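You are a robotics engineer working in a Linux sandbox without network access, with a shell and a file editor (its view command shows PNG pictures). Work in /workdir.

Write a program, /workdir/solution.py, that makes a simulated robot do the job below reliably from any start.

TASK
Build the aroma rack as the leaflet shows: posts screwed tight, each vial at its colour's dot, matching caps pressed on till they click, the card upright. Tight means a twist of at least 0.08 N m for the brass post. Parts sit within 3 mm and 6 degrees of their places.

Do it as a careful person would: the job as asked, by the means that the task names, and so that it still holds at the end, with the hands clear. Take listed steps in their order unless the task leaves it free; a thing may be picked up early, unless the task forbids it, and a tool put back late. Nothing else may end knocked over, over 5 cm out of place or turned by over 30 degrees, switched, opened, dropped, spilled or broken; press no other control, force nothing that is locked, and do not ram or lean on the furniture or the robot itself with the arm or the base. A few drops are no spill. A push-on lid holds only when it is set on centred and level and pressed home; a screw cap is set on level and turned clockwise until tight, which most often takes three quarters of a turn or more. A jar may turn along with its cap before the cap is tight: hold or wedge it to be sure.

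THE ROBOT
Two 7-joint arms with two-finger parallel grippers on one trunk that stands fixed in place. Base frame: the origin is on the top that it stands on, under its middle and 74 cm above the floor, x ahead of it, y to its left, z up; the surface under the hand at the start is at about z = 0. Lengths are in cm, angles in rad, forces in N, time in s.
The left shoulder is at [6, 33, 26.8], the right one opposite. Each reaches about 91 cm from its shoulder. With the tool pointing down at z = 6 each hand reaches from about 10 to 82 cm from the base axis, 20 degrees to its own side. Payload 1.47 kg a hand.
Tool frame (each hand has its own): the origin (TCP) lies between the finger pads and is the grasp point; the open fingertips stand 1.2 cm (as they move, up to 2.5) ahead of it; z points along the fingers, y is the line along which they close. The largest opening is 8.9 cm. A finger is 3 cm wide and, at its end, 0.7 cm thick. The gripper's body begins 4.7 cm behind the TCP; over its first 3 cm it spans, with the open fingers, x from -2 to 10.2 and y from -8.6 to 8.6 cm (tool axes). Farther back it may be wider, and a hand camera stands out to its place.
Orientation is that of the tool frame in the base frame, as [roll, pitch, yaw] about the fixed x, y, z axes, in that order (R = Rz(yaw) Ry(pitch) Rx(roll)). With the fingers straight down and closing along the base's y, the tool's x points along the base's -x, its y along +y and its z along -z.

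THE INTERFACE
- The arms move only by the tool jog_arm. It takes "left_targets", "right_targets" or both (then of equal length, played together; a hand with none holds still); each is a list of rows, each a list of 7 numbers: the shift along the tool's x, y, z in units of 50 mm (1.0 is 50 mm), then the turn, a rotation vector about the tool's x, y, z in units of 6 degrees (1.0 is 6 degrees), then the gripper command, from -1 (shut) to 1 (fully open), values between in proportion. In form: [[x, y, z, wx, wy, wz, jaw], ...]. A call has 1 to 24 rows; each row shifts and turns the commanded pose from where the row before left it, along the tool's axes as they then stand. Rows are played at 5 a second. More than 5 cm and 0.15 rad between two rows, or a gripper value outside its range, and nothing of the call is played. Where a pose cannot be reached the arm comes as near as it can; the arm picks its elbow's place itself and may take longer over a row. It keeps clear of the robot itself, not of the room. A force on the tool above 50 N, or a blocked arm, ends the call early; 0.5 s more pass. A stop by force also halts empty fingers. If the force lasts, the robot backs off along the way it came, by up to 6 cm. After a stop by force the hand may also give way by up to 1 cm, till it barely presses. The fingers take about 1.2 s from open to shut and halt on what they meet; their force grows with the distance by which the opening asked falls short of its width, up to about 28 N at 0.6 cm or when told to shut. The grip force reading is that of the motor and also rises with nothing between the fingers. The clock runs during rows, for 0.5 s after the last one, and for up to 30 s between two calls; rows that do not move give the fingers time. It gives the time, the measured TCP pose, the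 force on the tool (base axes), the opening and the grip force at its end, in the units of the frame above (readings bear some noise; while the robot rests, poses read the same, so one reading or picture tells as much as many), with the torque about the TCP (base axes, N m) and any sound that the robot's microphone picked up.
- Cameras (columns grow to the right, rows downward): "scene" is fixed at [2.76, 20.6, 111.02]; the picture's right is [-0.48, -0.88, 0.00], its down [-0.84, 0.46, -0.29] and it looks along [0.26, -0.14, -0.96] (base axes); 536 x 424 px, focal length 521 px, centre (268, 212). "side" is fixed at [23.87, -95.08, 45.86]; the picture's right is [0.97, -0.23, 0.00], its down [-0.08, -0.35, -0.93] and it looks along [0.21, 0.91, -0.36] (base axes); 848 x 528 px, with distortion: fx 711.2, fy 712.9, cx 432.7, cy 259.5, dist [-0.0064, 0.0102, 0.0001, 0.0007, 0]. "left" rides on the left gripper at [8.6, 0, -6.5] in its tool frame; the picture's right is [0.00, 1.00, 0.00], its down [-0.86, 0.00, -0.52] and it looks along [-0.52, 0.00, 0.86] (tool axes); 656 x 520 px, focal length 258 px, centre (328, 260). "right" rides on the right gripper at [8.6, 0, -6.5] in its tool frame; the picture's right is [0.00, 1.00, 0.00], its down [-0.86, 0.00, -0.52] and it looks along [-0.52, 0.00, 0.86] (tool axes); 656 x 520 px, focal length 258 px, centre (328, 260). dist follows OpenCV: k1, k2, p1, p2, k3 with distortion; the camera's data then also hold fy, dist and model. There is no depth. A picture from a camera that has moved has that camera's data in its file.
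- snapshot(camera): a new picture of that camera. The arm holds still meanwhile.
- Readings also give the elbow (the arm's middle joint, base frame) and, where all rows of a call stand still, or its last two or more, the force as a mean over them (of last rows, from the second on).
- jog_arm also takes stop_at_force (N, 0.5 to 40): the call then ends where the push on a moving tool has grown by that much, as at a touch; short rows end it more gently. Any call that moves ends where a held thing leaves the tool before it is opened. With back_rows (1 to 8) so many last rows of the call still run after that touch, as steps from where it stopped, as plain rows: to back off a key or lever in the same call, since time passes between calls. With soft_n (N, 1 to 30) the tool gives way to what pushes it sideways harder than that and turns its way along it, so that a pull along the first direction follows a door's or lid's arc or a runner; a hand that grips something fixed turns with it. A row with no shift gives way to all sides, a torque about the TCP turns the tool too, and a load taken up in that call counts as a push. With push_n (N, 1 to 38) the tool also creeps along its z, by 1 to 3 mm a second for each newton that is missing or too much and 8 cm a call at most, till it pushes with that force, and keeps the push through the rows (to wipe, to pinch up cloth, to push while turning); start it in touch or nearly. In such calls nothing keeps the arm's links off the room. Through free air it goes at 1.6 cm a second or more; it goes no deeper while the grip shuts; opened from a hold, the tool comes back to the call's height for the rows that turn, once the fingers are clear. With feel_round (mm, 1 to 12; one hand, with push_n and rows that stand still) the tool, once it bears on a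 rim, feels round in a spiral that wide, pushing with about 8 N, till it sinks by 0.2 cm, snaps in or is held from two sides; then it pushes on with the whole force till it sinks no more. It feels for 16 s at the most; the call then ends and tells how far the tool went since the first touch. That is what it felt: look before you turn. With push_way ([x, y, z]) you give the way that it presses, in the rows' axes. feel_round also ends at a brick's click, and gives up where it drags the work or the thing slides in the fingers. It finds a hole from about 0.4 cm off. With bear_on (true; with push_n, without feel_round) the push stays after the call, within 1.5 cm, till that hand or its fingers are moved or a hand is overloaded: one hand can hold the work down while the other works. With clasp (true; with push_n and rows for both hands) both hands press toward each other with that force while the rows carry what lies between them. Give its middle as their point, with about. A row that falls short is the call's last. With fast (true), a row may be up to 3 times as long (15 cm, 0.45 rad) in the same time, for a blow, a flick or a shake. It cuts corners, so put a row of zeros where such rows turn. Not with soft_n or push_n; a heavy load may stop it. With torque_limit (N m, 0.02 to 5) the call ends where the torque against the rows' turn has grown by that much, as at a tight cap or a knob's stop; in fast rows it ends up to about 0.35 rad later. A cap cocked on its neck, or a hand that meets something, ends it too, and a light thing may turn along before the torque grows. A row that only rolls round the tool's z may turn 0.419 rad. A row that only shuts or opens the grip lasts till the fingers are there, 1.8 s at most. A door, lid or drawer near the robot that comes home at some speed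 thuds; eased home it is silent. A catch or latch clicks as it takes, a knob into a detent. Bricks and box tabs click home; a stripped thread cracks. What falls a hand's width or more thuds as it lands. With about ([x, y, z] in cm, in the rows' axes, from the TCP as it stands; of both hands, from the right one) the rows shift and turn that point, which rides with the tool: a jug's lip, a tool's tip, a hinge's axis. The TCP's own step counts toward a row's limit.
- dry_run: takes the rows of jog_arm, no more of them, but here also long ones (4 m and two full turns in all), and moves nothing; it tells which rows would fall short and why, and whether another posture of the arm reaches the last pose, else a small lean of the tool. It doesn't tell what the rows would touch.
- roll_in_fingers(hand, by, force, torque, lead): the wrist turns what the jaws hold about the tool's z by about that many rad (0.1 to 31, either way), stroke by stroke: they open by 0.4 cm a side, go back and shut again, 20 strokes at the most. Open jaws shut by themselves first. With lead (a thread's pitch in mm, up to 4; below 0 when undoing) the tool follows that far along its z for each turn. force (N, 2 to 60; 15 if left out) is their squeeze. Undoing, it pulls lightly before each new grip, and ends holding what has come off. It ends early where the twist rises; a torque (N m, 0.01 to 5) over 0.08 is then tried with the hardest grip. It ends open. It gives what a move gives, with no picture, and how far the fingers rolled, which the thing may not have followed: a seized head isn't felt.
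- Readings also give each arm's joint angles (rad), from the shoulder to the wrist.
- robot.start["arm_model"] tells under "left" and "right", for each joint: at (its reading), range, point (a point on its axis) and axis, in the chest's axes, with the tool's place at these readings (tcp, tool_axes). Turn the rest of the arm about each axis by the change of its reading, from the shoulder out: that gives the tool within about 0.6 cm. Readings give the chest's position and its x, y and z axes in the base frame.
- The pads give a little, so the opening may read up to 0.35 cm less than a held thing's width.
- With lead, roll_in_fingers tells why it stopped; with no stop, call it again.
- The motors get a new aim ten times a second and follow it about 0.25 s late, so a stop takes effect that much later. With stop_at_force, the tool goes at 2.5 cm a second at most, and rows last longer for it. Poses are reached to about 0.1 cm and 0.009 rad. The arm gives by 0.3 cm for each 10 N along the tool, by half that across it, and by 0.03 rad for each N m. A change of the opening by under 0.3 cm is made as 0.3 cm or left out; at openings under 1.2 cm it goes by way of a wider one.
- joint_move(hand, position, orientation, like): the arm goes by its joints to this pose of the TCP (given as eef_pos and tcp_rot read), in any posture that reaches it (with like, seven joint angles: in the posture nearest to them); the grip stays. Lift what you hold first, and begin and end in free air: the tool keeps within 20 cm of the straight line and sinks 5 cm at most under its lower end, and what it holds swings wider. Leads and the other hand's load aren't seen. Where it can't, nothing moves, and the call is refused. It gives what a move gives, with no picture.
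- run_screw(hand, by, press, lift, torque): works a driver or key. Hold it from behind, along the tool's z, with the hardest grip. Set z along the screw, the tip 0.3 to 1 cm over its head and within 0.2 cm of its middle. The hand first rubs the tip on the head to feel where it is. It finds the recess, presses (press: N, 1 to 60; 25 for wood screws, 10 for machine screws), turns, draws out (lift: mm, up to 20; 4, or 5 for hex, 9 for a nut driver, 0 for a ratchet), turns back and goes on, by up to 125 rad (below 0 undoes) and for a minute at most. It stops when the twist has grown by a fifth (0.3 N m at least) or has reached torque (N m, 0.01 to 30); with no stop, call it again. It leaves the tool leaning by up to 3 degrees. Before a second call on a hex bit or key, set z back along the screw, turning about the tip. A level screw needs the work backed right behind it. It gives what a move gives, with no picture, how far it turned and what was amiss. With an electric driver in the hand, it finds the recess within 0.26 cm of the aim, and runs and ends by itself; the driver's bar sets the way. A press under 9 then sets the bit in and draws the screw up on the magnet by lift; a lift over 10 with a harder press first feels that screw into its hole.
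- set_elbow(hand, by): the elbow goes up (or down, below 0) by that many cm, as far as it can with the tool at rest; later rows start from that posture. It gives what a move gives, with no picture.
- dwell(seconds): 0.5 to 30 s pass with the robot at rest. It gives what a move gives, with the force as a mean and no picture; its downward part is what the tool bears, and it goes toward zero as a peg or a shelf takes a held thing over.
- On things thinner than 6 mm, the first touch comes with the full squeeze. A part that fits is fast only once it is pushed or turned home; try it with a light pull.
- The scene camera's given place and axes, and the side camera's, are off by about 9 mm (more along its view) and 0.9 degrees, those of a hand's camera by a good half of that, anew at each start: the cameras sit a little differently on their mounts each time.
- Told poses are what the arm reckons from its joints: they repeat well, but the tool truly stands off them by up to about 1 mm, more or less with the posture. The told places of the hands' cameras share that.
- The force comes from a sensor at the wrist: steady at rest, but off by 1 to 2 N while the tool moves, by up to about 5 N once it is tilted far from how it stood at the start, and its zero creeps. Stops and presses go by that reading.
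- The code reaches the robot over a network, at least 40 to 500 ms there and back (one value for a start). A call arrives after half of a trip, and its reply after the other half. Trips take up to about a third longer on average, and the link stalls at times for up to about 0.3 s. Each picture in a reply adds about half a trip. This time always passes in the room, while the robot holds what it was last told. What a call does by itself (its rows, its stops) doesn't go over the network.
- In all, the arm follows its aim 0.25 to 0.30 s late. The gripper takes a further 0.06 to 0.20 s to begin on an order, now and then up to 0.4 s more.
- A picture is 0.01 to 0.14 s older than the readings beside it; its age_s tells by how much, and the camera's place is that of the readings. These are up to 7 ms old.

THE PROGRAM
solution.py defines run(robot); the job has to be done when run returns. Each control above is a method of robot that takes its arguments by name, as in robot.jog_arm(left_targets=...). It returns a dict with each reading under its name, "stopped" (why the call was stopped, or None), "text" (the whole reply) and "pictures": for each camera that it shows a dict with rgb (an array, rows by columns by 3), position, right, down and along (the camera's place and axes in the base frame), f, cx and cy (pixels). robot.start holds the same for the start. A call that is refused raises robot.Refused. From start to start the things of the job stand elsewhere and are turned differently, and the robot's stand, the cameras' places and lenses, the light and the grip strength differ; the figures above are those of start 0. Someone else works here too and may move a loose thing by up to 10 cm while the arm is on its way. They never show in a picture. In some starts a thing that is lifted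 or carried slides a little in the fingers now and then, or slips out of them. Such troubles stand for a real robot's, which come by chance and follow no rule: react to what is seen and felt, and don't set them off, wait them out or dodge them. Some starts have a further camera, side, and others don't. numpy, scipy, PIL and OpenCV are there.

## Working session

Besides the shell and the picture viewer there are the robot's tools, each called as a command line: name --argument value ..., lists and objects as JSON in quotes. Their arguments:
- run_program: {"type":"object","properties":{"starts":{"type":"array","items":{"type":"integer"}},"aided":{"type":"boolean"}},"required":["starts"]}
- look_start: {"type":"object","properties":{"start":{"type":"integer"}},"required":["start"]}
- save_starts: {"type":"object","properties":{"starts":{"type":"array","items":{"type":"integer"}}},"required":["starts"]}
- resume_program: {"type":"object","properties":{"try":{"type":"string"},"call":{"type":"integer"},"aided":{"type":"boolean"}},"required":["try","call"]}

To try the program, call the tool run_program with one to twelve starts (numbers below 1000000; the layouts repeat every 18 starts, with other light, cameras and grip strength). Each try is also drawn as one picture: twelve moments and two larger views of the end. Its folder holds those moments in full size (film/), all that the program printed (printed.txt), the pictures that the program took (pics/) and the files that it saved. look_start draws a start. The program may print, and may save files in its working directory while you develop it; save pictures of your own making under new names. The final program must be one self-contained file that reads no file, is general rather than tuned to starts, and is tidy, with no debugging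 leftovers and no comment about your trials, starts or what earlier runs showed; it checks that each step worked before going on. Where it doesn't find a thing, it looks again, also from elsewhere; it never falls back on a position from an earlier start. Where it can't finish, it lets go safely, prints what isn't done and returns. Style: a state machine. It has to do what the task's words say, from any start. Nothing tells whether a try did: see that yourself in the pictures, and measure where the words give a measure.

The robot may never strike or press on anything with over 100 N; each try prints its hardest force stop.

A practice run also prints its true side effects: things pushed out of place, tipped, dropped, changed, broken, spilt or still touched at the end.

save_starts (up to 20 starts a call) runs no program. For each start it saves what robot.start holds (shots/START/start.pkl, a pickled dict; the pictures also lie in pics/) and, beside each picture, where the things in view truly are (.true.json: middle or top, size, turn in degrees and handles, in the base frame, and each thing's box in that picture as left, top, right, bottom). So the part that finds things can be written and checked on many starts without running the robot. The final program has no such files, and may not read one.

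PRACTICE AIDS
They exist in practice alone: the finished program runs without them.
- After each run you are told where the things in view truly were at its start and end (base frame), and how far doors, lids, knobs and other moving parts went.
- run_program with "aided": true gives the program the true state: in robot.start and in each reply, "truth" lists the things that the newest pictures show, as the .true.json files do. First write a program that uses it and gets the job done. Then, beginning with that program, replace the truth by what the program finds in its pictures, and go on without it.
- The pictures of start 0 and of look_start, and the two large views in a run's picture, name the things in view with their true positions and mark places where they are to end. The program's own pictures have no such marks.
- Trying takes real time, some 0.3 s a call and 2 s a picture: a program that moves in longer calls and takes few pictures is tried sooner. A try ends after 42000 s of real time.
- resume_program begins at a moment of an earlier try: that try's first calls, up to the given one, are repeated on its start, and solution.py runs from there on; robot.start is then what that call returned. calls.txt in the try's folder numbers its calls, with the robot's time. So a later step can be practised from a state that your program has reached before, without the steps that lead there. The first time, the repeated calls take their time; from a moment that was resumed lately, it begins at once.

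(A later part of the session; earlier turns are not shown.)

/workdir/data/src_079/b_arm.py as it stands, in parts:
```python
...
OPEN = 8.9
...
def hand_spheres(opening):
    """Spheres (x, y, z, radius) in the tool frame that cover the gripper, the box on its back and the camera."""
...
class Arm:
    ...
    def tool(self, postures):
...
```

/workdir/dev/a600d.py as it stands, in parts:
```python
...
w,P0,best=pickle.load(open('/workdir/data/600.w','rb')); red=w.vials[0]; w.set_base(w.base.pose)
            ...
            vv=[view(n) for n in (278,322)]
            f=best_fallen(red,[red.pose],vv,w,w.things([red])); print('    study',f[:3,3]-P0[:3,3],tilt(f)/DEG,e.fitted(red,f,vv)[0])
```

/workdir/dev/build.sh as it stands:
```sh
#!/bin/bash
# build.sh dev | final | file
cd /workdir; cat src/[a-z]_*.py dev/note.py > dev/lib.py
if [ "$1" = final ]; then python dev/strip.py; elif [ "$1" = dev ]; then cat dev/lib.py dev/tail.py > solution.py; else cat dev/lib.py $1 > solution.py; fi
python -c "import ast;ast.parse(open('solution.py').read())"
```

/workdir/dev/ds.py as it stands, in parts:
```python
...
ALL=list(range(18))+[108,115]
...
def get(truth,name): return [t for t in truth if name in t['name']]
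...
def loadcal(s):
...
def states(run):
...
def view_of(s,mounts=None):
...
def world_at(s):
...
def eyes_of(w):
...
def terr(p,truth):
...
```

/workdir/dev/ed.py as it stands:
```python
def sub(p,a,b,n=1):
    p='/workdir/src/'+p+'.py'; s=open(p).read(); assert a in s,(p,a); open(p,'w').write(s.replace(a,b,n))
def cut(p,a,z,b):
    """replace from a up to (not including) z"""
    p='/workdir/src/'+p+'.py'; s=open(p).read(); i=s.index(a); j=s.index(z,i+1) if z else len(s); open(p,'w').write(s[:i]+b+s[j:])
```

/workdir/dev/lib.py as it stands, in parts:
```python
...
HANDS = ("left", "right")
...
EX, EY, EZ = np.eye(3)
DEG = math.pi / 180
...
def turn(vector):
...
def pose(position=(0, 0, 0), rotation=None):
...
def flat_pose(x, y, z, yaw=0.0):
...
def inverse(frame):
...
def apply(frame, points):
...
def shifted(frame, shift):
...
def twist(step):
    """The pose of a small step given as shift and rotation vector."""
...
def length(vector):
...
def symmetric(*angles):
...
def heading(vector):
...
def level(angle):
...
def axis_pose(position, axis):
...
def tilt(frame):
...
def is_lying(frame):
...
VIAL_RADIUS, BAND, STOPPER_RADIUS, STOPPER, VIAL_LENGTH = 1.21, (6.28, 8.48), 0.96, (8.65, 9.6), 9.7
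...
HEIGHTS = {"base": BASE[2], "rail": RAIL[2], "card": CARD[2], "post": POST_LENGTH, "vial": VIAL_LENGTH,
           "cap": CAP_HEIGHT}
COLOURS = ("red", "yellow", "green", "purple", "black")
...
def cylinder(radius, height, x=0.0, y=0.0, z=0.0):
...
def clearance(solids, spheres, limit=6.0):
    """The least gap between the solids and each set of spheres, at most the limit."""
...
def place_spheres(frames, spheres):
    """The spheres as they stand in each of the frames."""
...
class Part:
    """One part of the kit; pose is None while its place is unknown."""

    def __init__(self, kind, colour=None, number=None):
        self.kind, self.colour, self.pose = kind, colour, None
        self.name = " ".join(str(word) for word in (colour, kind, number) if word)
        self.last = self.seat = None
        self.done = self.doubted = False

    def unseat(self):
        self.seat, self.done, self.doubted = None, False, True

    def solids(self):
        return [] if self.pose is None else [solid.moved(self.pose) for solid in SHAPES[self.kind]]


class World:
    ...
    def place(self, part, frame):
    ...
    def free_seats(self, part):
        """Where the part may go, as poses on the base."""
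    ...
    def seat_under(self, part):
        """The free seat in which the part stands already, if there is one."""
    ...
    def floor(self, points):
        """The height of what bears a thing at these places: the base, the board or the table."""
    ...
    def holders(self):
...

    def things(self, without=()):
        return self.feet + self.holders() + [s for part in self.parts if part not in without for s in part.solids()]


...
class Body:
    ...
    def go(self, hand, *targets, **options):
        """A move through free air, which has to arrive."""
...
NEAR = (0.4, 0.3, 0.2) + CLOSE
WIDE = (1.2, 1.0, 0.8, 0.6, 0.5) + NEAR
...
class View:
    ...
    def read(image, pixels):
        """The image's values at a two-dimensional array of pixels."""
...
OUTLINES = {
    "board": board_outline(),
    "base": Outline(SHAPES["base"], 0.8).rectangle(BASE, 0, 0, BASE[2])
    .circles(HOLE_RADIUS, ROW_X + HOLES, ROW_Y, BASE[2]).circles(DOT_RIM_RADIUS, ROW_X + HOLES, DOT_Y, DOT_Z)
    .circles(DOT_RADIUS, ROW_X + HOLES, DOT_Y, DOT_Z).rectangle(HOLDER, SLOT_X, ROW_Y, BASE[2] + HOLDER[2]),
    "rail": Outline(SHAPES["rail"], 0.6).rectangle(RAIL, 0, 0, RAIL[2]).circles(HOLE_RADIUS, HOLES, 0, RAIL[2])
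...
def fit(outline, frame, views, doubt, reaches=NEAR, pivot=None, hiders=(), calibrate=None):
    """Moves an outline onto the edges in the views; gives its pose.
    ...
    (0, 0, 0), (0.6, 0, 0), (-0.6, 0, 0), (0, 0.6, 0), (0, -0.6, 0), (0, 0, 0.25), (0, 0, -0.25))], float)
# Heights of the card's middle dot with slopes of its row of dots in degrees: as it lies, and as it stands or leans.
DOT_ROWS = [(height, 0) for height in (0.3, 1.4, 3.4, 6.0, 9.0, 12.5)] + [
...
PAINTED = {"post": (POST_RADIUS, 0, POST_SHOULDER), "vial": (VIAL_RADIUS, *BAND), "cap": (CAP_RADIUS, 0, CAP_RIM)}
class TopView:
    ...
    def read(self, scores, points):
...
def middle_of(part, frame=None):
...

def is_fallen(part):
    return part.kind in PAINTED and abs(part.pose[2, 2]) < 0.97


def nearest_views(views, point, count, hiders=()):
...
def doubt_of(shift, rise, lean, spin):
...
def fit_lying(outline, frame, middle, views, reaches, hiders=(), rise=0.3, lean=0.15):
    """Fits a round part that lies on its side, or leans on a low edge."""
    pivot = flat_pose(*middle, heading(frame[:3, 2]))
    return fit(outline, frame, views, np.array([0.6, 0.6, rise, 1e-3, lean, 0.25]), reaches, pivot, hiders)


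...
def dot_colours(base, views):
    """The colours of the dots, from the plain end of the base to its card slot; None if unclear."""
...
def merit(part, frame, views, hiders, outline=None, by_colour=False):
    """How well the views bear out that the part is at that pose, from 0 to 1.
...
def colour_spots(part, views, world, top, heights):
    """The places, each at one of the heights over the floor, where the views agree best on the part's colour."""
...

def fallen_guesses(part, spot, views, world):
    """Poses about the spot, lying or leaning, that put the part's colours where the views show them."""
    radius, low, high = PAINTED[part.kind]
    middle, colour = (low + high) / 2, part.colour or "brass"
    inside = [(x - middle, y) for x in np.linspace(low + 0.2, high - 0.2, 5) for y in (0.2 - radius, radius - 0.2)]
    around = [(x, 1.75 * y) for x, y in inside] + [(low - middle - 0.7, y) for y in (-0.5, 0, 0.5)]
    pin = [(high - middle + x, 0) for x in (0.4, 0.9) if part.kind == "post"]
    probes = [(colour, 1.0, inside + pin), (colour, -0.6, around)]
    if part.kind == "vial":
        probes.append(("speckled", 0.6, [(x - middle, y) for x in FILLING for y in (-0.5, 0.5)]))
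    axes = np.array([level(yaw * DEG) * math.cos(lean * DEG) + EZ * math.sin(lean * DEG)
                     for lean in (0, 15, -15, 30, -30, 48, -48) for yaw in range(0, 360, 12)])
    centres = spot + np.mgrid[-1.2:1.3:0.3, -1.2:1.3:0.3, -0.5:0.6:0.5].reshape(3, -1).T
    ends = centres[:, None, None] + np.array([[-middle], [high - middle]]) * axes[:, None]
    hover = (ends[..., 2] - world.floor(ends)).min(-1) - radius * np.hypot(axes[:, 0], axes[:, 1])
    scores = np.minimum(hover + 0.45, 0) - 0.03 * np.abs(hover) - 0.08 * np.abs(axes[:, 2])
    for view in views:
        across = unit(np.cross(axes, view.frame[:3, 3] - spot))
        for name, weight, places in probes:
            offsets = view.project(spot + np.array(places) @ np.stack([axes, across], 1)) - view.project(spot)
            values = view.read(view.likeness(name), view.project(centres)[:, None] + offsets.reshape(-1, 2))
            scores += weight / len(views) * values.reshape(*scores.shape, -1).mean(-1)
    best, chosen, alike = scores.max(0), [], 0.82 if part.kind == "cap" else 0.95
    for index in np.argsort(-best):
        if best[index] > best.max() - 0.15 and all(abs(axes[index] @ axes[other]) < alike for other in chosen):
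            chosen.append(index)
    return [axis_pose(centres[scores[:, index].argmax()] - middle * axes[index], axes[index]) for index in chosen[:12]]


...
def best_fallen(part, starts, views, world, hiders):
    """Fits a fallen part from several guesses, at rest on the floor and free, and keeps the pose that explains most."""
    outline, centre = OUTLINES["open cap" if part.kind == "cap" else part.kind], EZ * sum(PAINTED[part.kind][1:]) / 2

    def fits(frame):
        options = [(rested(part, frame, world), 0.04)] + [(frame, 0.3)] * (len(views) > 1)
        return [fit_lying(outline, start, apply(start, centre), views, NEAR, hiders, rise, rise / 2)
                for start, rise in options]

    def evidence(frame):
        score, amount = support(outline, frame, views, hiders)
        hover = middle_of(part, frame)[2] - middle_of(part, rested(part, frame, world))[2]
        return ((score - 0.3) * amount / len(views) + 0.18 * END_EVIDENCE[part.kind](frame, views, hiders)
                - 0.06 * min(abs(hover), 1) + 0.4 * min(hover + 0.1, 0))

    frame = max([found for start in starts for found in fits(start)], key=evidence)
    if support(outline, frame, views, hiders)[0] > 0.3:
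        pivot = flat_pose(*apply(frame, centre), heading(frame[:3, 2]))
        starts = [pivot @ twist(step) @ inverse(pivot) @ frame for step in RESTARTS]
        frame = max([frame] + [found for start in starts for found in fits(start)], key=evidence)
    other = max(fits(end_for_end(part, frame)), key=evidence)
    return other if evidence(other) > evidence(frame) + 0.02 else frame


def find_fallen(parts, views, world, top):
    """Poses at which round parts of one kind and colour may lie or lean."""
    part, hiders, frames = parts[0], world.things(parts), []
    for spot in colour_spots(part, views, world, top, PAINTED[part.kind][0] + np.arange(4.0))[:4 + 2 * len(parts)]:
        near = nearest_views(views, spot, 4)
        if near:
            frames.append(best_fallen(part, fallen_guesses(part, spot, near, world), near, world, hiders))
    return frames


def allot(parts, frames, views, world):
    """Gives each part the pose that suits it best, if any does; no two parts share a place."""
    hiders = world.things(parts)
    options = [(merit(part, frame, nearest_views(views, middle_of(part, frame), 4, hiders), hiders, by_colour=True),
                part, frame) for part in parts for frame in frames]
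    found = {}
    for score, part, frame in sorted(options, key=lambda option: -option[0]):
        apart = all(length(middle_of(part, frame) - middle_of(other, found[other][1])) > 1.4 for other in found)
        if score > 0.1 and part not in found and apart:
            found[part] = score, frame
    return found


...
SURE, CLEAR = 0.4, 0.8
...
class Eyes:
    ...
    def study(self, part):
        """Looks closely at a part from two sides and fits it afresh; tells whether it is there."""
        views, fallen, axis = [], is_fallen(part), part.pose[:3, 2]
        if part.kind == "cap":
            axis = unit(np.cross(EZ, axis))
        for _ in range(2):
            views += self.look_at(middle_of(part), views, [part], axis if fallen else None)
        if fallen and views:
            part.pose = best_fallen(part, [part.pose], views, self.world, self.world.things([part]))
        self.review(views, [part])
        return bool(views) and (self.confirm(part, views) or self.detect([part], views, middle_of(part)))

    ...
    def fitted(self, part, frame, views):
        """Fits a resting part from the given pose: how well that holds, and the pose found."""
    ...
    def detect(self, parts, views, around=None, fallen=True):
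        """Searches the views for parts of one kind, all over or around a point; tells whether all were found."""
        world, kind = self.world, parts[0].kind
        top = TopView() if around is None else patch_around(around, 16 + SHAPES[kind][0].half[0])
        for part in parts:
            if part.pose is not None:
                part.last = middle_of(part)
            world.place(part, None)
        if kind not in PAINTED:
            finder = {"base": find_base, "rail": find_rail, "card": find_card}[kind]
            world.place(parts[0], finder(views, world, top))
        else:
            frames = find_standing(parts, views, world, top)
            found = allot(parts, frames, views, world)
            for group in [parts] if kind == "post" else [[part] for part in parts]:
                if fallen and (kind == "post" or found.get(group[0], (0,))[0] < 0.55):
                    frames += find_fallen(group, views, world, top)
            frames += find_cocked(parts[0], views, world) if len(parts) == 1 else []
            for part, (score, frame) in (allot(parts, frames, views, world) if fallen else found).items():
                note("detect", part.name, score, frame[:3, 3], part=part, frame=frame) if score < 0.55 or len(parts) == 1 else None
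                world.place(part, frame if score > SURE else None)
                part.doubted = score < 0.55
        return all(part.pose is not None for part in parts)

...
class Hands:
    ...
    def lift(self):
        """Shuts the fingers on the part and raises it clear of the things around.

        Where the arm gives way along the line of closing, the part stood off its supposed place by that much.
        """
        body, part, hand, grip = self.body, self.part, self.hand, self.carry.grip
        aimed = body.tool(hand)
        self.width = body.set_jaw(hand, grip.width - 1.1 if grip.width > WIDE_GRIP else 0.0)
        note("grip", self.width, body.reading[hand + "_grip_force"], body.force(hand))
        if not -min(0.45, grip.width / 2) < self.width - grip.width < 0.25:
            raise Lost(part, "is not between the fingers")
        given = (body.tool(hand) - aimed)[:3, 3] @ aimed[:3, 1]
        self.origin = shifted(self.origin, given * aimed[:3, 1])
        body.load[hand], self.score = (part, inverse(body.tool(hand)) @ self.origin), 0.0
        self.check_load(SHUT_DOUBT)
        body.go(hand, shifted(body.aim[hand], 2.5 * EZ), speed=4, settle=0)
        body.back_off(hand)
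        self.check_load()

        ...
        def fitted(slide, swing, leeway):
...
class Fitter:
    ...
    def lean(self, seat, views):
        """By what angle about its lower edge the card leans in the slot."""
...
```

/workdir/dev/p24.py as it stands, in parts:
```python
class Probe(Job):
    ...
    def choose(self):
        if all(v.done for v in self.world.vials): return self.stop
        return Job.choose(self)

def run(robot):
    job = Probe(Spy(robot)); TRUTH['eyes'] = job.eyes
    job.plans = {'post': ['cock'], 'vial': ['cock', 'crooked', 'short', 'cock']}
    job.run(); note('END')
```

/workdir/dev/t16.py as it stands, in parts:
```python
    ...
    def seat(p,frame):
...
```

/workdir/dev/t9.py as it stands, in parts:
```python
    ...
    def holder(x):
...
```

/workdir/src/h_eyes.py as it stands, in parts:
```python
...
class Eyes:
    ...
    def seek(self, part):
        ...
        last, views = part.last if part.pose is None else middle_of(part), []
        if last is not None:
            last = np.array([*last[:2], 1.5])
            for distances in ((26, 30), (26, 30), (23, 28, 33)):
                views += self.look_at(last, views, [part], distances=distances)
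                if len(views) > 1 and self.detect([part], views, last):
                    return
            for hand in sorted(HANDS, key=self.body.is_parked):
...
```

```bash
cd /workdir/dev && cat > t602.py <<'EOF'
from ds import *
S=states('083_start600'); s=S[264]; w,pl=world_at(s); vs=[view_of(S[n]) for n in (262,263,264)]; w.dots=dot_colours(w.base.pose,vs); red=w.vials[0]
f=w.base.pose@w.free_seats(red)[0]; hid=w.things([red])
print('views by middle',len(nearest_views(vs,middle_of(red,f),4,hid)),'by band',len(nearest_views(vs,apply(f,7.4*EZ),4,hid)),'merit',eyes_of(w).fitted(red,f,vs)[0])
EOF
python t602.py
cp ../data/src_079/{c_world,g_find,h_eyes,k_fit}.py ../src/ && cat > _e.py <<'EOF'
from ed import *
sub('c_world','''    def things(self, without=()):
        return self.feet + self.holders() + [s for part in self.parts if part not in without for s in part.solids()]
''','''    def hideouts(self, part):
        """Solids around where a part that has gone missing may still stand: its last place and its seats."""
        if part.last is None or self.base.pose is None or part is self.base:
            return []
        places = [part.last] + [apply(self.base.pose, seat[:3, 3]) for seat in self.free_seats(part)]
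        return [cylinder(3.0, HEIGHTS[part.kind] + 1, *place[:2], float(self.floor(place))) for place in places]

    def things(self, without=()):
        return self.feet + self.holders() + [solid for part in self.parts if part not in without
                                             for solid in part.solids() or self.hideouts(part)]
''')
sub('g_find','''# Heights of the card's middle dot''','''# Slopes of a round part in degrees: as it lies or leans on a low edge, and as it is propped up or stuck in a holder.
LYING, PROPPED = symmetric(0, 15, 30, 48), (40, 52, 64, 76, 86)
# Heights of the card's middle dot''')
sub('g_find','''def is_fallen(part):
    return part.kind in PAINTED and abs(part.pose[2, 2]) < 0.97
''','''def painted_middle(part):
    return EZ * sum(PAINTED[part.kind][1:]) / 2


def is_aslant(frame):
    return abs(frame[2, 2]) < math.cos(4 * DEG)


def is_fallen(part):
    return part.kind in PAINTED and is_aslant(part.pose)
''')
sub('g_find','''    """Fits a round part that lies on its side, or leans on a low edge."""
    pivot = flat_pose(*middle, heading(frame[:3, 2]))
    return fit(outline, frame, views, np.array([0.6, 0.6, rise, 1e-3, lean, 0.25]), reaches, pivot, hiders)
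''','''    """Fits a round part that lies on its side or leans."""
    pivot, sway = flat_pose(*middle, heading(frame[:3, 2])), 1e-3 + lean * frame[2, 2] ** 2
    return fit(outline, frame, views, np.array([0.6, 0.6, rise, sway, lean, 0.25]), reaches, pivot, hiders)
''')
sub('g_find','''def fallen_guesses(part, spot, views, world):
    """Poses about the spot, lying or leaning, that put''','''def fallen_guesses(part, spot, views, world, slopes):
    """Poses about the spot, at these slopes, that put''')
sub('g_find','for lean in (0, 15, -15, 30, -30, 48, -48) for yaw','for lean in slopes for yaw')
sub('g_find','''    outline, centre = OUTLINES["open cap" if part.kind == "cap" else part.kind], EZ * sum(PAINTED[part.kind][1:]) / 2
''','''    outline, centre = OUTLINES["open cap" if part.kind == "cap" else part.kind], painted_middle(part)
''')
sub('g_find','''def find_fallen(parts, views, world, top):
    """Poses at which round parts of one kind and colour may lie or lean."""
    part, hiders, frames = parts[0], world.things(parts), []
    for spot in colour_spots(part, views, world, top, PAINTED[part.kind][0] + np.arange(4.0))[:4 + 2 * len(parts)]:
        near = nearest_views(views, spot, 4)
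        if near:
            frames.append(best_fallen(part, fallen_guesses(part, spot, near, world), near, world, hiders))
    return frames
''','''def find_fallen(parts, views, world, top, slopes=LYING):
    """Poses at which round parts of one kind and colour may lie or lean at about these slopes."""
    part, hiders, frames = parts[0], world.things(parts), []
    heights = PAINTED[part.kind][0] + painted_middle(part)[2] * math.sin(slopes[0] * DEG) + np.arange(4.0)
    for spot in colour_spots(part, views, world, top, heights)[:4 + 2 * len(parts)]:
        near = nearest_views(views, spot, 4)
        if near:
            frames.append(best_fallen(part, fallen_guesses(part, spot, near, world, slopes), near, world, hiders))
    return [frame for frame in frames if slopes is LYING or is_aslant(frame)]
''')
sub('g_find','''    hiders = world.things(parts)
    options = [(merit(part, frame, nearest_views(views, middle_of(part, frame), 4, hiders), hiders, by_colour=True),
                part, frame) for part in parts for frame in frames]
''','''    hiders = world.things(parts)
    near = [nearest_views(views, apply(frame, painted_middle(parts[0])), 4, hiders) for frame in frames]
    options = [(merit(part, frame, seen_in, hiders, by_colour=True), part, frame)
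               for part in parts for frame, seen_in in zip(frames, near)]
''')
sub('h_eyes','''                    frames += find_fallen(group, views, world, top)
''','''                    frames += find_fallen(group, views, world, top)
                if fallen and kind == "vial" and found.get(group[0], (0,))[0] < CLEAR:
                    frames += find_fallen(group, views, world, top, PROPPED)
''')
sub('j_hands','''        body.go(hand, shifted(body.aim[hand], 2.5 * EZ), speed=4, settle=0)
''','''        threaded = part.kind == "vial" and is_aslant(self.origin) and tilt(self.origin) < 12 * DEG
        body.go(hand, shifted(body.aim[hand], 5.5 * self.origin[:3, 2] if threaded else 2.5 * EZ), speed=4, settle=0)
''')
sub('j_hands','''        Where the arm gives way along the line of closing, the part stood off its supposed place by that much.
''','''        Where the arm gives way along the line of closing, the part stood off its supposed place by that much.
        A vial that stands only a little aslant may stick in the rail, so it is drawn out along its axis.
''')
EOF
python _e.py && cd .. && cat src/[a-z]_*.py dev/note.py > dev/lib.py && cat > dev/t603.py <<'EOF'
from ds import *
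from multiprocessing import Pool
def one(job):
    run,groups=job; cv2.setNumThreads(1); S=states(run); out=[]
    for ns in groups:
        s=S[ns[-1]]; w,pl=world_at(s); vs=[view_of(S[n]) for n in ns]; w.dots=list(COLOURS); red=w.vials[0]
        t=[x for n in ns for x in get(S[n]['truth'],'cherry')][-1]; w.place(red,None); t0=time.process_time()
        ok=eyes_of(w).detect([red],vs,np.array([*t['centre'][:2],1.5]))
        out.append(f"{run} {ns} {ok} {time.process_time()-t0:.0f}s true tilt {t['tilt']} "+(f"est {tilt(red.pose)/DEG:.1f} err {middle_of(red)-t['centre']} merit {merit(red,red.pose,vs,w.things([red])):.2f} seated {w.seat_under(red) is not None}" if ok else ''))
    return out
jobs=[('083_start576',[(85,86),(87,88),(132,133),(132,133,134),(116,117),tuple(range(135,141))]),('083_start577',[(94,95),(96,97),(154,155),(154,155,156),(138,139),tuple(range(157,163)),(469,470,471),(486,487,488)]),
      ('083_start600',[(197,198),(262,263),(262,263,264),(246,247)]),('083_start578',[(109,110),(111,112),(107,108),(140,141),(155,156)])]
with Pool(2) as P:
    for r in P.map(one,jobs,1): print('\n'.join(r))
EOF
cd dev && time OMP_NUM_THREADS=1 python t603.py; python a600d.py
```

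```text
083_start576 (85, 86) True 1s true tilt 16 est 0.6 err [ 0.06 -0.68 -0.94] merit 0.41 seated False
083_start576 (87, 88) True 1s true tilt 16 est 15.4 err [-0.07  0.02 -0.01] merit 0.72 seated False
083_start576 (132, 133) True 1s true tilt 7 est 1.2 err [-0.32 -0.12  0.16] merit 0.65 seated False
083_start576 (132, 133, 134) True 1s true tilt 7 est 0.8 err [-0.39 -0.15  0.12] merit 0.61 seated False
083_start576 (116, 117) True 1s true tilt 90 est 89.7 err [-0.01  0.04  0.05] merit 0.82 seated False
083_start576 (135, 136, 137, 138, 139, 140) True 1s true tilt 7 est 6.9 err [ 0.06 -0.06  0.09] merit 0.84 seated False
083_start577 (94, 95) True 1s true tilt 16 est 0.1 err [-0.4  -0.96 -0.84] merit 0.56 seated False
083_start577 (96, 97) True 2s true tilt 16 est 13.6 err [ 0.37  0.03 -1.  ] merit 0.50 seated False
083_start577 (154, 155) True 0s true tilt 6 est 0.5 err [-0.24 -0.23  0.17] merit 0.66 seated False
083_start577 (154, 155, 156) True 1s true tilt 6 est 0.7 err [-0.25 -0.16  0.15] merit 0.63 seated False
083_start577 (138, 139) True 1s true tilt 90 est 89.9 err [0.02 0.04 0.12] merit 0.78 seated False
083_start577 (157, 158, 159, 160, 161, 162) True 2s true tilt 6 est 2.3 err [-0.12 -0.13  0.17] merit 0.75 seated False
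083_start577 (469, 470, 471) True 3s true tilt 23 est 22.6 err [ 0.12 -0.03 -0.  ] merit 0.85 seated False
083_start577 (486, 487, 488) True 1s true tilt 23 est 22.3 err [ 0.04 -0.1  -0.03] merit 0.78 seated False
083_start600 (197, 198) True 2s true tilt 16 est 21.0 err [-0.31  0.46 -0.12] merit 0.51 seated False
083_start600 (262, 263) True 0s true tilt 0 est 0.2 err [0.03 0.04 0.03] merit 0.84 seated True
083_start600 (262, 263, 264) True 0s true tilt 0 est 0.3 err [0.03 0.06 0.03] merit 0.82 seated True
083_start600 (246, 247) True 1s true tilt 90 est 90.0 err [-0.03  0.04  0.06] merit 0.80 seated False
083_start578 (109, 110) True 1s true tilt 16 est 16.0 err [-0.12  0.03  0.05] merit 0.82 seated False
083_start578 (111, 112) True 2s true tilt 16 est 13.9 err [-0.22 -0.09 -0.09] merit 0.69 seated False
083_start578 (107, 108) False 0s true tilt 16 
083_start578 (140, 141) True 1s true tilt 90 est 90.5 err [0.08 0.   0.05] merit 0.73 seated False
083_start578 (155, 156) True 2s true tilt 90 est 91.1 err [ 0.08 -0.06  0.02] merit 0.72 seated False
[272, 275] True 1.6
    [-0.97 -0.34 -0.12] 17.863380740172044 [ 0.93  1.32 -0.51] True 0.5080572486900325
    study [-0.34  0.45  0.06] 12.508452569472416 0.5296660073024387
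[272, 275, 278] True 3.9
    [-0.41 -0.03  1.04] 16.20445670272216 [1.19 1.61 0.72] False 0.742268288715183
    study [-0.36  0.12  0.98] 15.404031948478151 0.7205745921934903
[282, 285, 288, 291, 294, 297] True 2.6
    [-0.72 -1.03  0.93] 43.65382627138059 [-1.22  4.51 -1.28] True 0.43584997238386264
    study [-1.37 -2.22  1.2 ] 89.84489139580636 0.00016770577095515124
[303, 306, 309, 312, 315, 318] True 3.4
    [1.09 1.59 0.04] 0.8606056146940996 [1.25 1.67 0.04] True 0.42933538563254364
[315, 318] True 2.2
    [-0.4   0.01  1.01] 16.01265684962866 [1.16 1.65 0.7 ] False 0.8025664544884684
    study [-0.36  0.15  0.97] 15.232624914499866 0.7224716773512873
[318, 322] True 1.8
    [ 0.88  1.43 -0.02] 0.26031102642667947 [ 0.94  1.5  -0.02] True 0.4595990535930509Traceback (most recent call last):
  File "/workdir/dev/t602.py", line 4, in <module>
    print('views by middle',len(nearest_views(vs,middle_of(red,f),4,hid)),'by band',len(nearest_views(vs,apply(f,7.4*EZ),4,hid)),'merit',eyes_of(w).fitted(red,f,vs)[0])
                                                                                                                                         ~~~~~~~~~~~~~~~~~^^^^^^^^^^
  File "/workdir/dev/lib.py", line 1793, in fitted
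    elif is_fallen(part):
         ~~~~~~~~~^^^^^^
  File "/workdir/dev/lib.py", line 1224, in is_fallen
    return part.kind in PAINTED and abs(part.pose[2, 2]) < 0.97
                                        ~~~~~~~~~^^^^^^
TypeError: 'NoneType' object is not subscriptable

real	0m16.346s
user	0m26.875s
sys	0m0.438s
```

```bash
cd /workdir/dev && cat > _e.py <<'EOF'
from ed import *
cut('g_find','def find_fallen(parts','def allot(','''def find_fallen(parts, views, world, top):
    """Poses at which round parts of one kind and colour may lie or lean."""
    part, hiders, frames = parts[0], world.things(parts), []
    for spot in colour_spots(part, views, world, top, PAINTED[part.kind][0] + np.arange(4.0))[:4 + 2 * len(parts)]:
        near = nearest_views(views, spot, 4)
        if near:
            frames.append(best_fallen(part, fallen_guesses(part, spot, near, world), near, world, hiders))
    return frames


def best_propped(vial, starts, views, hiders):
    """Fits a vial that stands aslant from several guesses, then twice more from around the best pose so far."""
    neck, doubt = pose(BAND[1] * EZ), doubt_of(0.6, 0.6, 0.15, 1e-3)
    for reaches in (WIDE[3:], NEAR, NEAR):
        fits = [fit(OUTLINES["vial"], start, views, doubt, reaches, start @ neck, hiders) for start in starts]
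        best = max(fits, key=lambda frame: merit(vial, frame, views, hiders, by_colour=True))
        starts = [best @ neck @ twist(step) @ inverse(neck) for step in NUDGES]
    return best


def find_propped(vial, views, world, top):
    """Poses at which a vial may stand aslant: stuck in a cup or in the rail, or propped on something."""
    hiders, frames = world.things([vial]), []
    axes = [EZ] + [turn(lean * DEG * level(yaw * DEG)) @ EZ for lean in (18, 40) for yaw in range(0, 360, 60)]
    for spot in colour_spots(vial, views, world, top, np.arange(5.2, 9.3))[:3]:
        near = nearest_views(views, spot, 4)
        if len(near) > 1:
            starts = [axis_pose(spot + rise * EZ - sum(BAND) / 2 * axis, axis) for axis in axes for rise in (-1, 0, 1)]
            frames.append(best_propped(vial, starts, near, hiders))
    return [frame for frame in frames if is_aslant(frame)]


''')
sub('g_find','''# Slopes of a round part in degrees: as it lies or leans on a low edge, and as it is propped up or stuck in a holder.
LYING, PROPPED = symmetric(0, 15, 30, 48), (40, 52, 64, 76, 86)
''','''# Steps along and about its own axes from which a vial that stands aslant is fitted again.
NUDGES = np.array([(0, 0, z, a, b, 0) for z in (0, 1, -1) for a, b in ((0, 0), (0.2, 0), (-0.2, 0), (0, 0.2), (0, -0.2))])
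''')
sub('g_find','''def fallen_guesses(part, spot, views, world, slopes):
    """Poses about the spot, at these slopes, that put''','''def fallen_guesses(part, spot, views, world):
    """Poses about the spot, lying or leaning, that put''')
sub('g_find','for lean in slopes for yaw','for lean in symmetric(0, 15, 30, 48) for yaw')
sub('h_eyes','frames += find_fallen(group, views, world, top, PROPPED)','frames += find_propped(group[0], views, world, top)')
sub('h_eyes','''        if fallen and views:
            part.pose''','''        if fallen and len(views) > 1 and part.kind == "vial" and not is_lying(part.pose):
            part.pose = best_propped(part, [part.pose], views, self.world.things([part]))
        elif fallen and views:
            part.pose''')
EOF
python _e.py && cd .. && cat src/[a-z]_*.py dev/note.py > dev/lib.py && cd dev && sed -i 's/f=best_fallen(red,\[red.pose\],vv,w,w.things(\[red\]))/f=best_propped(red,[red.pose],vv,w.things([red]))/' a600d.py && time OMP_NUM_THREADS=1 python t603.py; python a600d.py
```

```text
083_start576 (85, 86) True 2s true tilt 16 est 15.4 err [-0.06  0.02 -0.04] merit 0.78 seated False
083_start576 (87, 88) True 3s true tilt 16 est 15.4 err [-0.08  0.02 -0.  ] merit 0.72 seated False
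083_start576 (132, 133) True 0s true tilt 7 est 1.2 err [-0.32 -0.12  0.16] merit 0.65 seated False
083_start576 (132, 133, 134) True 0s true tilt 7 est 0.8 err [-0.39 -0.15  0.12] merit 0.61 seated False
083_start576 (116, 117) True 2s true tilt 90 est 89.7 err [-0.01  0.04  0.05] merit 0.82 seated False
083_start576 (135, 136, 137, 138, 139, 140) True 3s true tilt 7 est 6.9 err [ 0.05 -0.06  0.09] merit 0.84 seated False
083_start577 (94, 95) True 1s true tilt 16 est 15.7 err [0.11 0.01 0.05] merit 0.86 seated False
083_start577 (96, 97) True 3s true tilt 16 est 15.5 err [ 0.11 -0.03  0.07] merit 0.80 seated False
083_start577 (154, 155) True 0s true tilt 6 est 0.5 err [-0.24 -0.23  0.17] merit 0.66 seated False
083_start577 (154, 155, 156) True 3s true tilt 6 est 6.5 err [ 0.12 -0.05  0.08] merit 0.84 seated False
083_start577 (138, 139) True 2s true tilt 90 est 89.9 err [0.02 0.04 0.12] merit 0.78 seated False
083_start577 (157, 158, 159, 160, 161, 162) True 5s true tilt 6 est 6.1 err [ 0.12 -0.04  0.11] merit 0.82 seated False
083_start577 (469, 470, 471) True 7s true tilt 23 est 22.5 err [ 0.11 -0.04 -0.  ] merit 0.85 seated False
083_start577 (486, 487, 488) True 5s true tilt 23 est 21.8 err [ 0.02 -0.12 -0.02] merit 0.78 seated False
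083_start600 (197, 198) True 3s true tilt 16 est 16.2 err [-0.01  0.02  0.19] merit 0.77 seated False
083_start600 (262, 263) True 0s true tilt 0 est 0.2 err [0.03 0.04 0.03] merit 0.84 seated True
083_start600 (262, 263, 264) True 0s true tilt 0 est 0.3 err [0.03 0.06 0.03] merit 0.82 seated True
083_start600 (246, 247) True 2s true tilt 90 est 89.9 err [-0.03  0.03  0.06] merit 0.79 seated False
083_start578 (109, 110) True 2s true tilt 16 est 16.0 err [-0.12  0.03  0.06] merit 0.82 seated False
083_start578 (111, 112) True 3s true tilt 16 est 20.1 err [ 0.26  0.69 -0.06] merit 0.63 seated False
083_start578 (107, 108) False 1s true tilt 16 
083_start578 (140, 141) True 2s true tilt 90 est 90.5 err [0.08 0.   0.05] merit 0.73 seated False
083_start578 (155, 156) True 3s true tilt 90 est 91.0 err [ 0.09 -0.05  0.03] merit 0.72 seated False
[272, 275] True 2.5
    [-0.45 -0.06  1.09] 16.617527580424824 [1.2  1.62 0.75] False 0.7296492848159455
    study [-0.37  0.08  0.98] 15.604059648566487 0.7286537243515815
[272, 275, 278] True 5.2
    [-0.42 -0.03  1.05] 16.267413721715553 [1.19 1.61 0.73] False 0.7408673799994625
    study [-0.38  0.06  0.98] 15.81993959164075 0.7297914366987949
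[282, 285, 288, 291, 294, 297] False 4.0
[303, 306, 309, 312, 315, 318] True 4.6
    [-0.36  0.    1.01] 15.876792383486196 [1.16 1.66 0.71] False 0.7824899241389099
    study [-0.39  0.06  0.98] 15.881919048160242 0.729731188722814
[315, 318] True 3.0
    [-0.4 -0.   1. ] 16.04606784775394 [1.16 1.66 0.69] False 0.8030406488948963
    study [-0.37  0.09  0.98] 15.529448814276686 0.728394275270008
[318, 322] True 2.7
    [-0.34  0.13  0.97] 15.181460037156858 [1.17 1.66 0.7 ] False 0.7409899599863952
    study [-0.39  0.06  0.98] 15.861561429703844 0.7294327289696191
real	0m27.546s
user	0m52.682s
sys	0m0.494s
```

```bash
cd /workdir/dev && cat > _e.py <<'EOF'
from ed import *
sub('g_find','np.arange(5.2, 9.3))[:3]','np.arange(5.7, 9))[:3]')
EOF
python _e.py && cd .. && cat src/[a-z]_*.py dev/note.py > dev/lib.py && cd dev && time OMP_NUM_THREADS=1 python t603.py; python a600d.py | grep -v study
```

```text
083_start576 (85, 86) True 2s true tilt 16 est 15.5 err [-0.06  0.02 -0.04] merit 0.78 seated False
083_start576 (87, 88) True 2s true tilt 16 est 15.4 err [-0.07  0.02 -0.01] merit 0.72 seated False
083_start576 (132, 133) True 1s true tilt 7 est 6.6 err [ 0.03 -0.07  0.07] merit 0.81 seated False
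083_start576 (132, 133, 134) True 2s true tilt 7 est 6.9 err [ 0.04 -0.06  0.05] merit 0.82 seated False
083_start576 (116, 117) True 2s true tilt 90 est 89.7 err [-0.01  0.04  0.05] merit 0.82 seated False
083_start576 (135, 136, 137, 138, 139, 140) True 3s true tilt 7 est 6.9 err [ 0.05 -0.06  0.09] merit 0.84 seated False
083_start577 (94, 95) True 1s true tilt 16 est 15.7 err [0.1  0.01 0.05] merit 0.86 seated False
083_start577 (96, 97) True 2s true tilt 16 est 15.5 err [ 0.11 -0.03  0.07] merit 0.80 seated False
083_start577 (154, 155) True 1s true tilt 6 est 6.4 err [ 0.12 -0.05  0.08] merit 0.85 seated False
083_start577 (154, 155, 156) True 3s true tilt 6 est 6.5 err [ 0.12 -0.05  0.08] merit 0.84 seated False
083_start577 (138, 139) True 3s true tilt 90 est 89.9 err [0.02 0.04 0.12] merit 0.78 seated False
083_start577 (157, 158, 159, 160, 161, 162) True 5s true tilt 6 est 6.2 err [ 0.12 -0.04  0.11] merit 0.82 seated False
083_start577 (469, 470, 471) True 6s true tilt 23 est 22.5 err [ 0.11 -0.04 -0.  ] merit 0.85 seated False
083_start577 (486, 487, 488) True 4s true tilt 23 est 21.8 err [ 0.02 -0.12 -0.02] merit 0.78 seated False
083_start600 (197, 198) True 2s true tilt 16 est 16.2 err [-0.01  0.02  0.19] merit 0.77 seated False
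083_start600 (262, 263) True 0s true tilt 0 est 0.2 err [0.03 0.04 0.03] merit 0.84 seated True
083_start600 (262, 263, 264) True 0s true tilt 0 est 0.3 err [0.03 0.06 0.03] merit 0.82 seated True
083_start600 (246, 247) True 3s true tilt 90 est 89.9 err [-0.03  0.03  0.06] merit 0.79 seated False
083_start578 (109, 110) True 2s true tilt 16 est 16.0 err [-0.12  0.03  0.06] merit 0.82 seated False
083_start578 (111, 112) True 2s true tilt 16 est 15.9 err [-0.1   0.04  0.09] merit 0.79 seated False
083_start578 (107, 108) False 1s true tilt 16 
083_start578 (140, 141) True 2s true tilt 90 est 90.5 err [0.08 0.   0.05] merit 0.73 seated False
083_start578 (155, 156) True 3s true tilt 90 est 91.0 err [ 0.09 -0.05  0.03] merit 0.72 seated False
[272, 275] True 2.3
    [-0.87 -0.05 -0.38] 19.197216575270417 [ 0.19  2.41 -0.82] True 0.46834113049830367
[272, 275, 278] True 5.3
    [-0.41 -0.02  1.04] 16.155244223964583 [1.19 1.62 0.73] False 0.7404952676604137
[282, 285, 288, 291, 294, 297] True 4.0
    [-0.69  0.24  1.88] 16.21342949174735 [1.3  1.38 1.56] False 0.7351143418720785
[303, 306, 309, 312, 315, 318] True 5.2
    [-0.36  0.02  1.01] 15.776001785114243 [1.16 1.66 0.71] False 0.7832930305830095
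[315, 318] True 3.3
    [-0.4 -0.   1. ] 16.054192598086463 [1.16 1.66 0.69] False 0.8030257917813833
[318, 322] True 2.6
    [-0.34  0.11  0.98] 15.256737175936362 [1.17 1.66 0.69] False 0.7425435082985836
real	0m28.839s
user	0m53.574s
sys	0m0.451s
```

```bash
cd /workdir/dev && cat > t600.py <<'EOF'
from ds import *
from multiprocessing import Pool
def one(s):
    cv2.setNumThreads(1)
    views,truth,w,start=loadcal(s); e=eyes_of(w); out=[]
    w.dots=dot_colours(w.base.pose,views) or list(COLOURS)
    for parts in (w.vials,w.caps,w.posts): e.detect(parts,views,fallen=parts is w.posts)
    errs=[(p.name,terr(p,truth)) for p in w.vials+w.caps+w.posts]
    out+=[f'{s} survey {n} {x}' for n,x in errs if x is None or length(x[0])>0.6]
    rng=np.random.default_rng(s); n=0
    for p in w.vials:
        if p.pose is None: continue
        good=p.pose.copy(); near=nearest_views(views,middle_of(p),6)
        vv=[near[i] for i in rng.permutation(len(near))[:rng.integers(2,4)]]
        if len(vv)<2: continue
        n+=1; ok=e.detect([p],vv,middle_of(p))
        if not ok or is_fallen(p) or length(p.pose[:3,3]-good[:3,3])>0.4:
            out.append(f'{s} {p.name} k{len(vv)} '+(f'tilt {tilt(p.pose)/DEG:.0f} off {p.pose[:3,3]-good[:3,3]} merit {merit(p,p.pose,vv,w.things([p])):.2f} true {merit(p,good,vv,w.things([p])):.2f}' if ok else 'not found'))
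        w.place(p,good)
    return n,out
with Pool(2) as P:
    R=P.map(one,ALL[:14],1)
print(sum(r[0] for r in R)); print('\n'.join(l for r in R for l in r[1]))
EOF
time OMP_NUM_THREADS=1 python t600.py
```

```text
70
4 survey post 2 (array([ 38.92, -31.07,  -0.91]), 0.8196367933085469)
6 survey black cap (array([42.57, 24.34,  0.9 ]), 0.3475596761200054)
6 yellow vial k2 not found
9 purple vial k2 tilt 7 off [-0.39  0.67  0.16] merit 0.77 true 0.68
12 red vial k2 tilt 6 off [-0.28  0.66 -0.5 ] merit 0.73 true 0.69
real	3m54.641s
user	7m33.524s
sys	0m1.882s
```

```bash
cd /workdir/dev && cat > _e.py <<'EOF'
from ed import *
sub('h_eyes','''        if fallen and len(views) > 1 and part.kind == "vial" and not is_lying(part.pose):
            part.pose = best_propped(part, [part.pose], views, self.world.things([part]))
        elif fallen and views:
            part.pose''','''        if fallen and len(views) > 1 and part.kind == "vial" and not is_lying(part.pose):
            return self.detect([part], views, middle_of(part))
        if fallen and views:
            part.pose''')
cut('g_find','def best_propped(','def allot(','''def find_propped(vial, views, world, top):
    """Poses at which a vial may stand aslant: stuck in a cup or in the rail, or propped on something.

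    It is fitted from many guesses about each spot of its colour, then twice more from around the best pose so far.
    """
    hiders, neck, doubt, frames = world.things([vial]), pose(BAND[1] * EZ), doubt_of(0.6, 0.6, 0.15, 1e-3), []
    axes = [EZ] + [turn(lean * DEG * level(yaw * DEG)) @ EZ for lean in (18, 40) for yaw in range(0, 360, 60)]
    for spot in colour_spots(vial, views, world, top, np.arange(5.7, 9))[:3]:
        near = nearest_views(views, spot, 4)
        if len(near) < 2:
            continue
        starts = [axis_pose(spot + rise * EZ - sum(BAND) / 2 * axis, axis) for axis in axes for rise in (-1, 0, 1)]
        for reaches in (WIDE[3:], NEAR, NEAR):
            fits = [fit(OUTLINES["vial"], start, near, doubt, reaches, start @ neck, hiders) for start in starts]
            best = fits[np.argmax([merit(vial, frame, near, hiders, by_colour=True) for frame in fits])]
            starts = [best @ neck @ twist(step) @ inverse(neck) for step in NUDGES]
        frames.append(best)
    return [frame for frame in frames if is_aslant(frame)]


''')
sub('g_find','''NUDGES = np.array([(0, 0, z, a, b, 0) for z in (0, 1, -1) for a, b in ((0, 0), (0.2, 0), (-0.2, 0), (0, 0.2), (0, -0.2))])''',
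'''NUDGES = np.array([(0, 0, z, *lean) for z in (0, 1, -1) for lean in 0.2 * np.array([0 * EX, EX, -EX, EY, -EY])])''')
EOF
python _e.py && cd .. && cat > dev/t604.py <<'EOF'
from ds import *
for s in (4,6):
    views,truth,w,start=loadcal(s); e=eyes_of(w); w.dots=dot_colours(w.base.pose,views)
    for parts in ([w.rail],[w.card],w.vials,w.caps,w.posts): e.detect(parts,views,fallen=parts is w.posts)
    print(s,[(p.name,x,p.doubted) for p in w.vials+w.caps+w.posts for x in [terr(p,truth)] if x is None or length(x[0])>0.6])
EOF
cat data/src_079/[a-z]_*.py dev/note.py > dev/lib.py; (cd dev; python t604.py); cat src/[a-z]_*.py dev/note.py > dev/lib.py; (cd dev; python t604.py; OMP_NUM_THREADS=1 python t603.py | cut -c1-130)
python - <<'EOF'
s=open('/workdir/dev/p24.py').read()
s=s.replace("if all(v.done for v in self.world.vials): return self.stop","if sum(v.done for v in self.world.vials) >= 2 or max(self.tries[v] for v in self.world.vials) > 14: return self.stop")
s=s.replace("""{'post': ['cock'], 'vial': ['cock', 'crooked', 'short', 'cock']}""","""{'vial': ['cock', 'short'] + ['crooked'] * (int(robot.start['right_eef_pos'][0] * 100) % 2)}""")
open('/workdir/dev/p25.py','w').write(s)
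EOF
dev/build.sh dev/p25.py; cp solution.py data/probe_25.py; cp data/final_079.py solution.py
```

```text
4 [('post 2', (array([ 38.92, -31.07,  -0.91]), 0.8196367933085469), np.True_)]
6 [('black cap', None, np.True_)]
4 [('post 2', (array([ 38.92, -31.07,  -0.91]), 0.8196367933085469), np.True_)]
6 [('black cap', None, np.True_)]
083_start576 (85, 86) True 2s true tilt 16 est 15.5 err [-0.06  0.02 -0.04] merit 0.78 seated False
083_start576 (87, 88) True 2s true tilt 16 est 15.4 err [-0.07  0.02 -0.01] merit 0.72 seated False
083_start576 (132, 133) True 1s true tilt 7 est 6.6 err [ 0.03 -0.07  0.07] merit 0.81 seated False
083_start576 (132, 133, 134) True 2s true tilt 7 est 6.9 err [ 0.04 -0.06  0.05] merit 0.82 seated False
083_start576 (116, 117) True 2s true tilt 90 est 89.7 err [-0.01  0.04  0.05] merit 0.82 seated False
083_start576 (135, 136, 137, 138, 139, 140) True 3s true tilt 7 est 6.9 err [ 0.05 -0.06  0.09] merit 0.84 seated False
083_start577 (94, 95) True 1s true tilt 16 est 15.7 err [0.1  0.01 0.05] merit 0.86 seated False
083_start577 (96, 97) True 2s true tilt 16 est 15.5 err [ 0.11 -0.03  0.07] merit 0.80 seated False
083_start577 (154, 155) True 1s true tilt 6 est 6.4 err [ 0.12 -0.05  0.08] merit 0.85 seated False
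083_start577 (154, 155, 156) True 3s true tilt 6 est 6.5 err [ 0.12 -0.05  0.08] merit 0.84 seated False
083_start577 (138, 139) True 3s true tilt 90 est 89.9 err [0.02 0.04 0.12] merit 0.78 seated False
083_start577 (157, 158, 159, 160, 161, 162) True 5s true tilt 6 est 6.2 err [ 0.12 -0.04  0.11] merit 0.82 seated False
083_start577 (469, 470, 471) True 6s true tilt 23 est 22.5 err [ 0.11 -0.04 -0.  ] merit 0.85 seated False
083_start577 (486, 487, 488) True 3s true tilt 23 est 21.8 err [ 0.02 -0.12 -0.02] merit 0.78 seated False
083_start600 (197, 198) True 2s true tilt 16 est 16.2 err [-0.01  0.02  0.19] merit 0.77 seated False
083_start600 (262, 263) True 0s true tilt 0 est 0.2 err [0.03 0.04 0.03] merit 0.84 seated True
083_start600 (262, 263, 264) True 0s true tilt 0 est 0.3 err [0.03 0.06 0.03] merit 0.82 seated True
083_start600 (246, 247) True 3s true tilt 90 est 89.9 err [-0.03  0.03  0.06] merit 0.79 seated False
083_start578 (109, 110) True 2s true tilt 16 est 16.0 err [-0.12  0.03  0.06] merit 0.82 seated False
083_start578 (111, 112) True 2s true tilt 16 est 15.9 err [-0.1   0.04  0.09] merit 0.79 seated False
083_start578 (107, 108) False 0s true tilt 16 
083_start578 (140, 141) True 2s true tilt 90 est 90.5 err [0.08 0.   0.05] merit 0.73 seated False
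083_start578 (155, 156) True 2s true tilt 90 est 91.0 err [ 0.09 -0.05  0.03] merit 0.72 seated False
```

```bash
cd /workdir/dev && cat > _e.py <<'EOF'
from ed import *
cut('c_world','    def hideouts(self, part):',None,'''    def hideouts(self, part, last):
        """Solids around where a part that has gone missing may still stand: its last place and its seats."""
        seats = [] if part is self.base else [apply(self.base.pose, seat[:3, 3]) for seat in self.free_seats(part)]
        return [cylinder(3.0, HEIGHTS[part.kind] + 1, *place[:2], float(self.floor(place))) for place in [last, *seats]]

    def things(self, without=()):
        return self.feet + self.holders() + [solid for part in self.parts if part not in without
                                             for solid in part.solids() or part.hideouts]
''')
sub('c_world','''        self.done = self.doubted = False

''','''        self.done = self.doubted = False
        self.hideouts = []

''')
sub('c_world','''"""One part of the kit; pose is None while its place is unknown."""''','''"""One part of the kit; while its place is unknown, pose is None and the arms keep off its hideouts."""''')
sub('h_eyes','''        if last is not None:
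            last = np.array([*last[:2], 1.5])
''','''        if last is not None:
            last = np.array([*last[:2], 1.5])
            hands = np.vstack([place_spheres(self.body.tool(hand), hand_spheres(OPEN)) for hand in HANDS])
            part.hideouts = [solid for solid in self.world.hideouts(part, last) if clearance([solid], hands) > 0.5]
''')
EOF
python _e.py && cd .. && grep -n "def hand_spheres" -A22 src/b_arm.py; sed -n '/def seek/,$p' src/h_eyes.py
```

```text
31:def hand_spheres(opening):
32-    """Spheres (x, y, z, radius) in the tool frame that cover the gripper, the box on its back and the camera."""
33-    tip, pad = reach_of_tips(opening), opening / 2
34-    finger = [(x, pad + 0.32, tip - back, 0.33) for x in np.linspace(-1.2, 1.2, 5)
35-              for back in (0.33, 0.8, 1.3)]
36-    finger += [(x, pad + y, tip - 0.05, 0.05) for x in (-1.45, 1.45) for y in (0.05, 0.6)]
37-    finger += [(x, pad + 1.1, tip - 1.65, 0.15) for x in (-1.4, -0.5, 0.5, 1.4)]
38-    finger += [(x, pad + 0.62, tip - back, 0.65) for x in (-0.95, 0, 0.95) for back in (2.1, 3, 3.9)]
39-    finger += [(0, pad + 1.3, tip - 5.2, 1.4), (0, pad + 2.9, tip - 6.3, 1.2),
40-               (0, pad + 3.9, tip - 7.2, 1.1)]
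41-    spheres = finger + [(x, -y, z, r) for x, y, z, r in finger]
42-    spheres += [(x, y, -6.1, 1.5) for x in (-1.2, 1.2) for y in (-3.7, -1.25, 1.25, 3.7)]
43-    spheres += [(0, y, z, 3.7) for y in (-1.7, 1.7) for z in (-9.5, -13)]
44-    spheres += [(-4.1, y, z, 1.8) for y in (-0.8, 0.8) for z in (-9, -10.8)]
45-    spheres += [(8.8, y, -6.9, 1.9) for y in (-0.6, 0.6)] + [(6.6, 0, -8.4, 1.0), (4.6, 0, -9.8, 1.0)]
46-    return np.array(spheres)
47-
48-
49-class Arm:
50-    """Kinematics of one arm; every method takes a batch of postures or poses."""
51-
52-    def __init__(self, model, chest):
53-        self.zero = np.array(model["at"], float)
    def seek(self, part):
        """Looks for a part: where it was last, then all over the table, then in every nook."""
        last, views = part.last if part.pose is None else middle_of(part), []
        if last is not None:
            last = np.array([*last[:2], 1.5])
            hands = np.vstack([place_spheres(self.body.tool(hand), hand_spheres(OPEN)) for hand in HANDS])
            part.hideouts = [solid for solid in self.world.hideouts(part, last) if clearance([solid], hands) > 0.5]
            for distances in ((26, 30), (26, 30), (23, 28, 33)):
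                views += self.look_at(last, views, [part], distances=distances)
                if len(views) > 1 and self.detect([part], views, last):
                    return
            for hand in sorted(HANDS, key=self.body.is_parked):
                views = self.survey(hand, -5)
                if views and self.detect([part], views):
                    return
        side = 1 if part.kind in ("cap", "card") else -1
        for x, y in [(x, y * mirror) for mirror in (side, -side) for x, y in NOOKS]:
            point = np.array([x, y, 1.0])
            views = self.look_at(point, distances=(22, 28, 34))
            views += self.look_at(point, views, distances=(22, 28, 34))
            if views and self.detect([part], views, point):
                return
        raise Hopeless(f"the {part.name} is nowhere to be seen")
```

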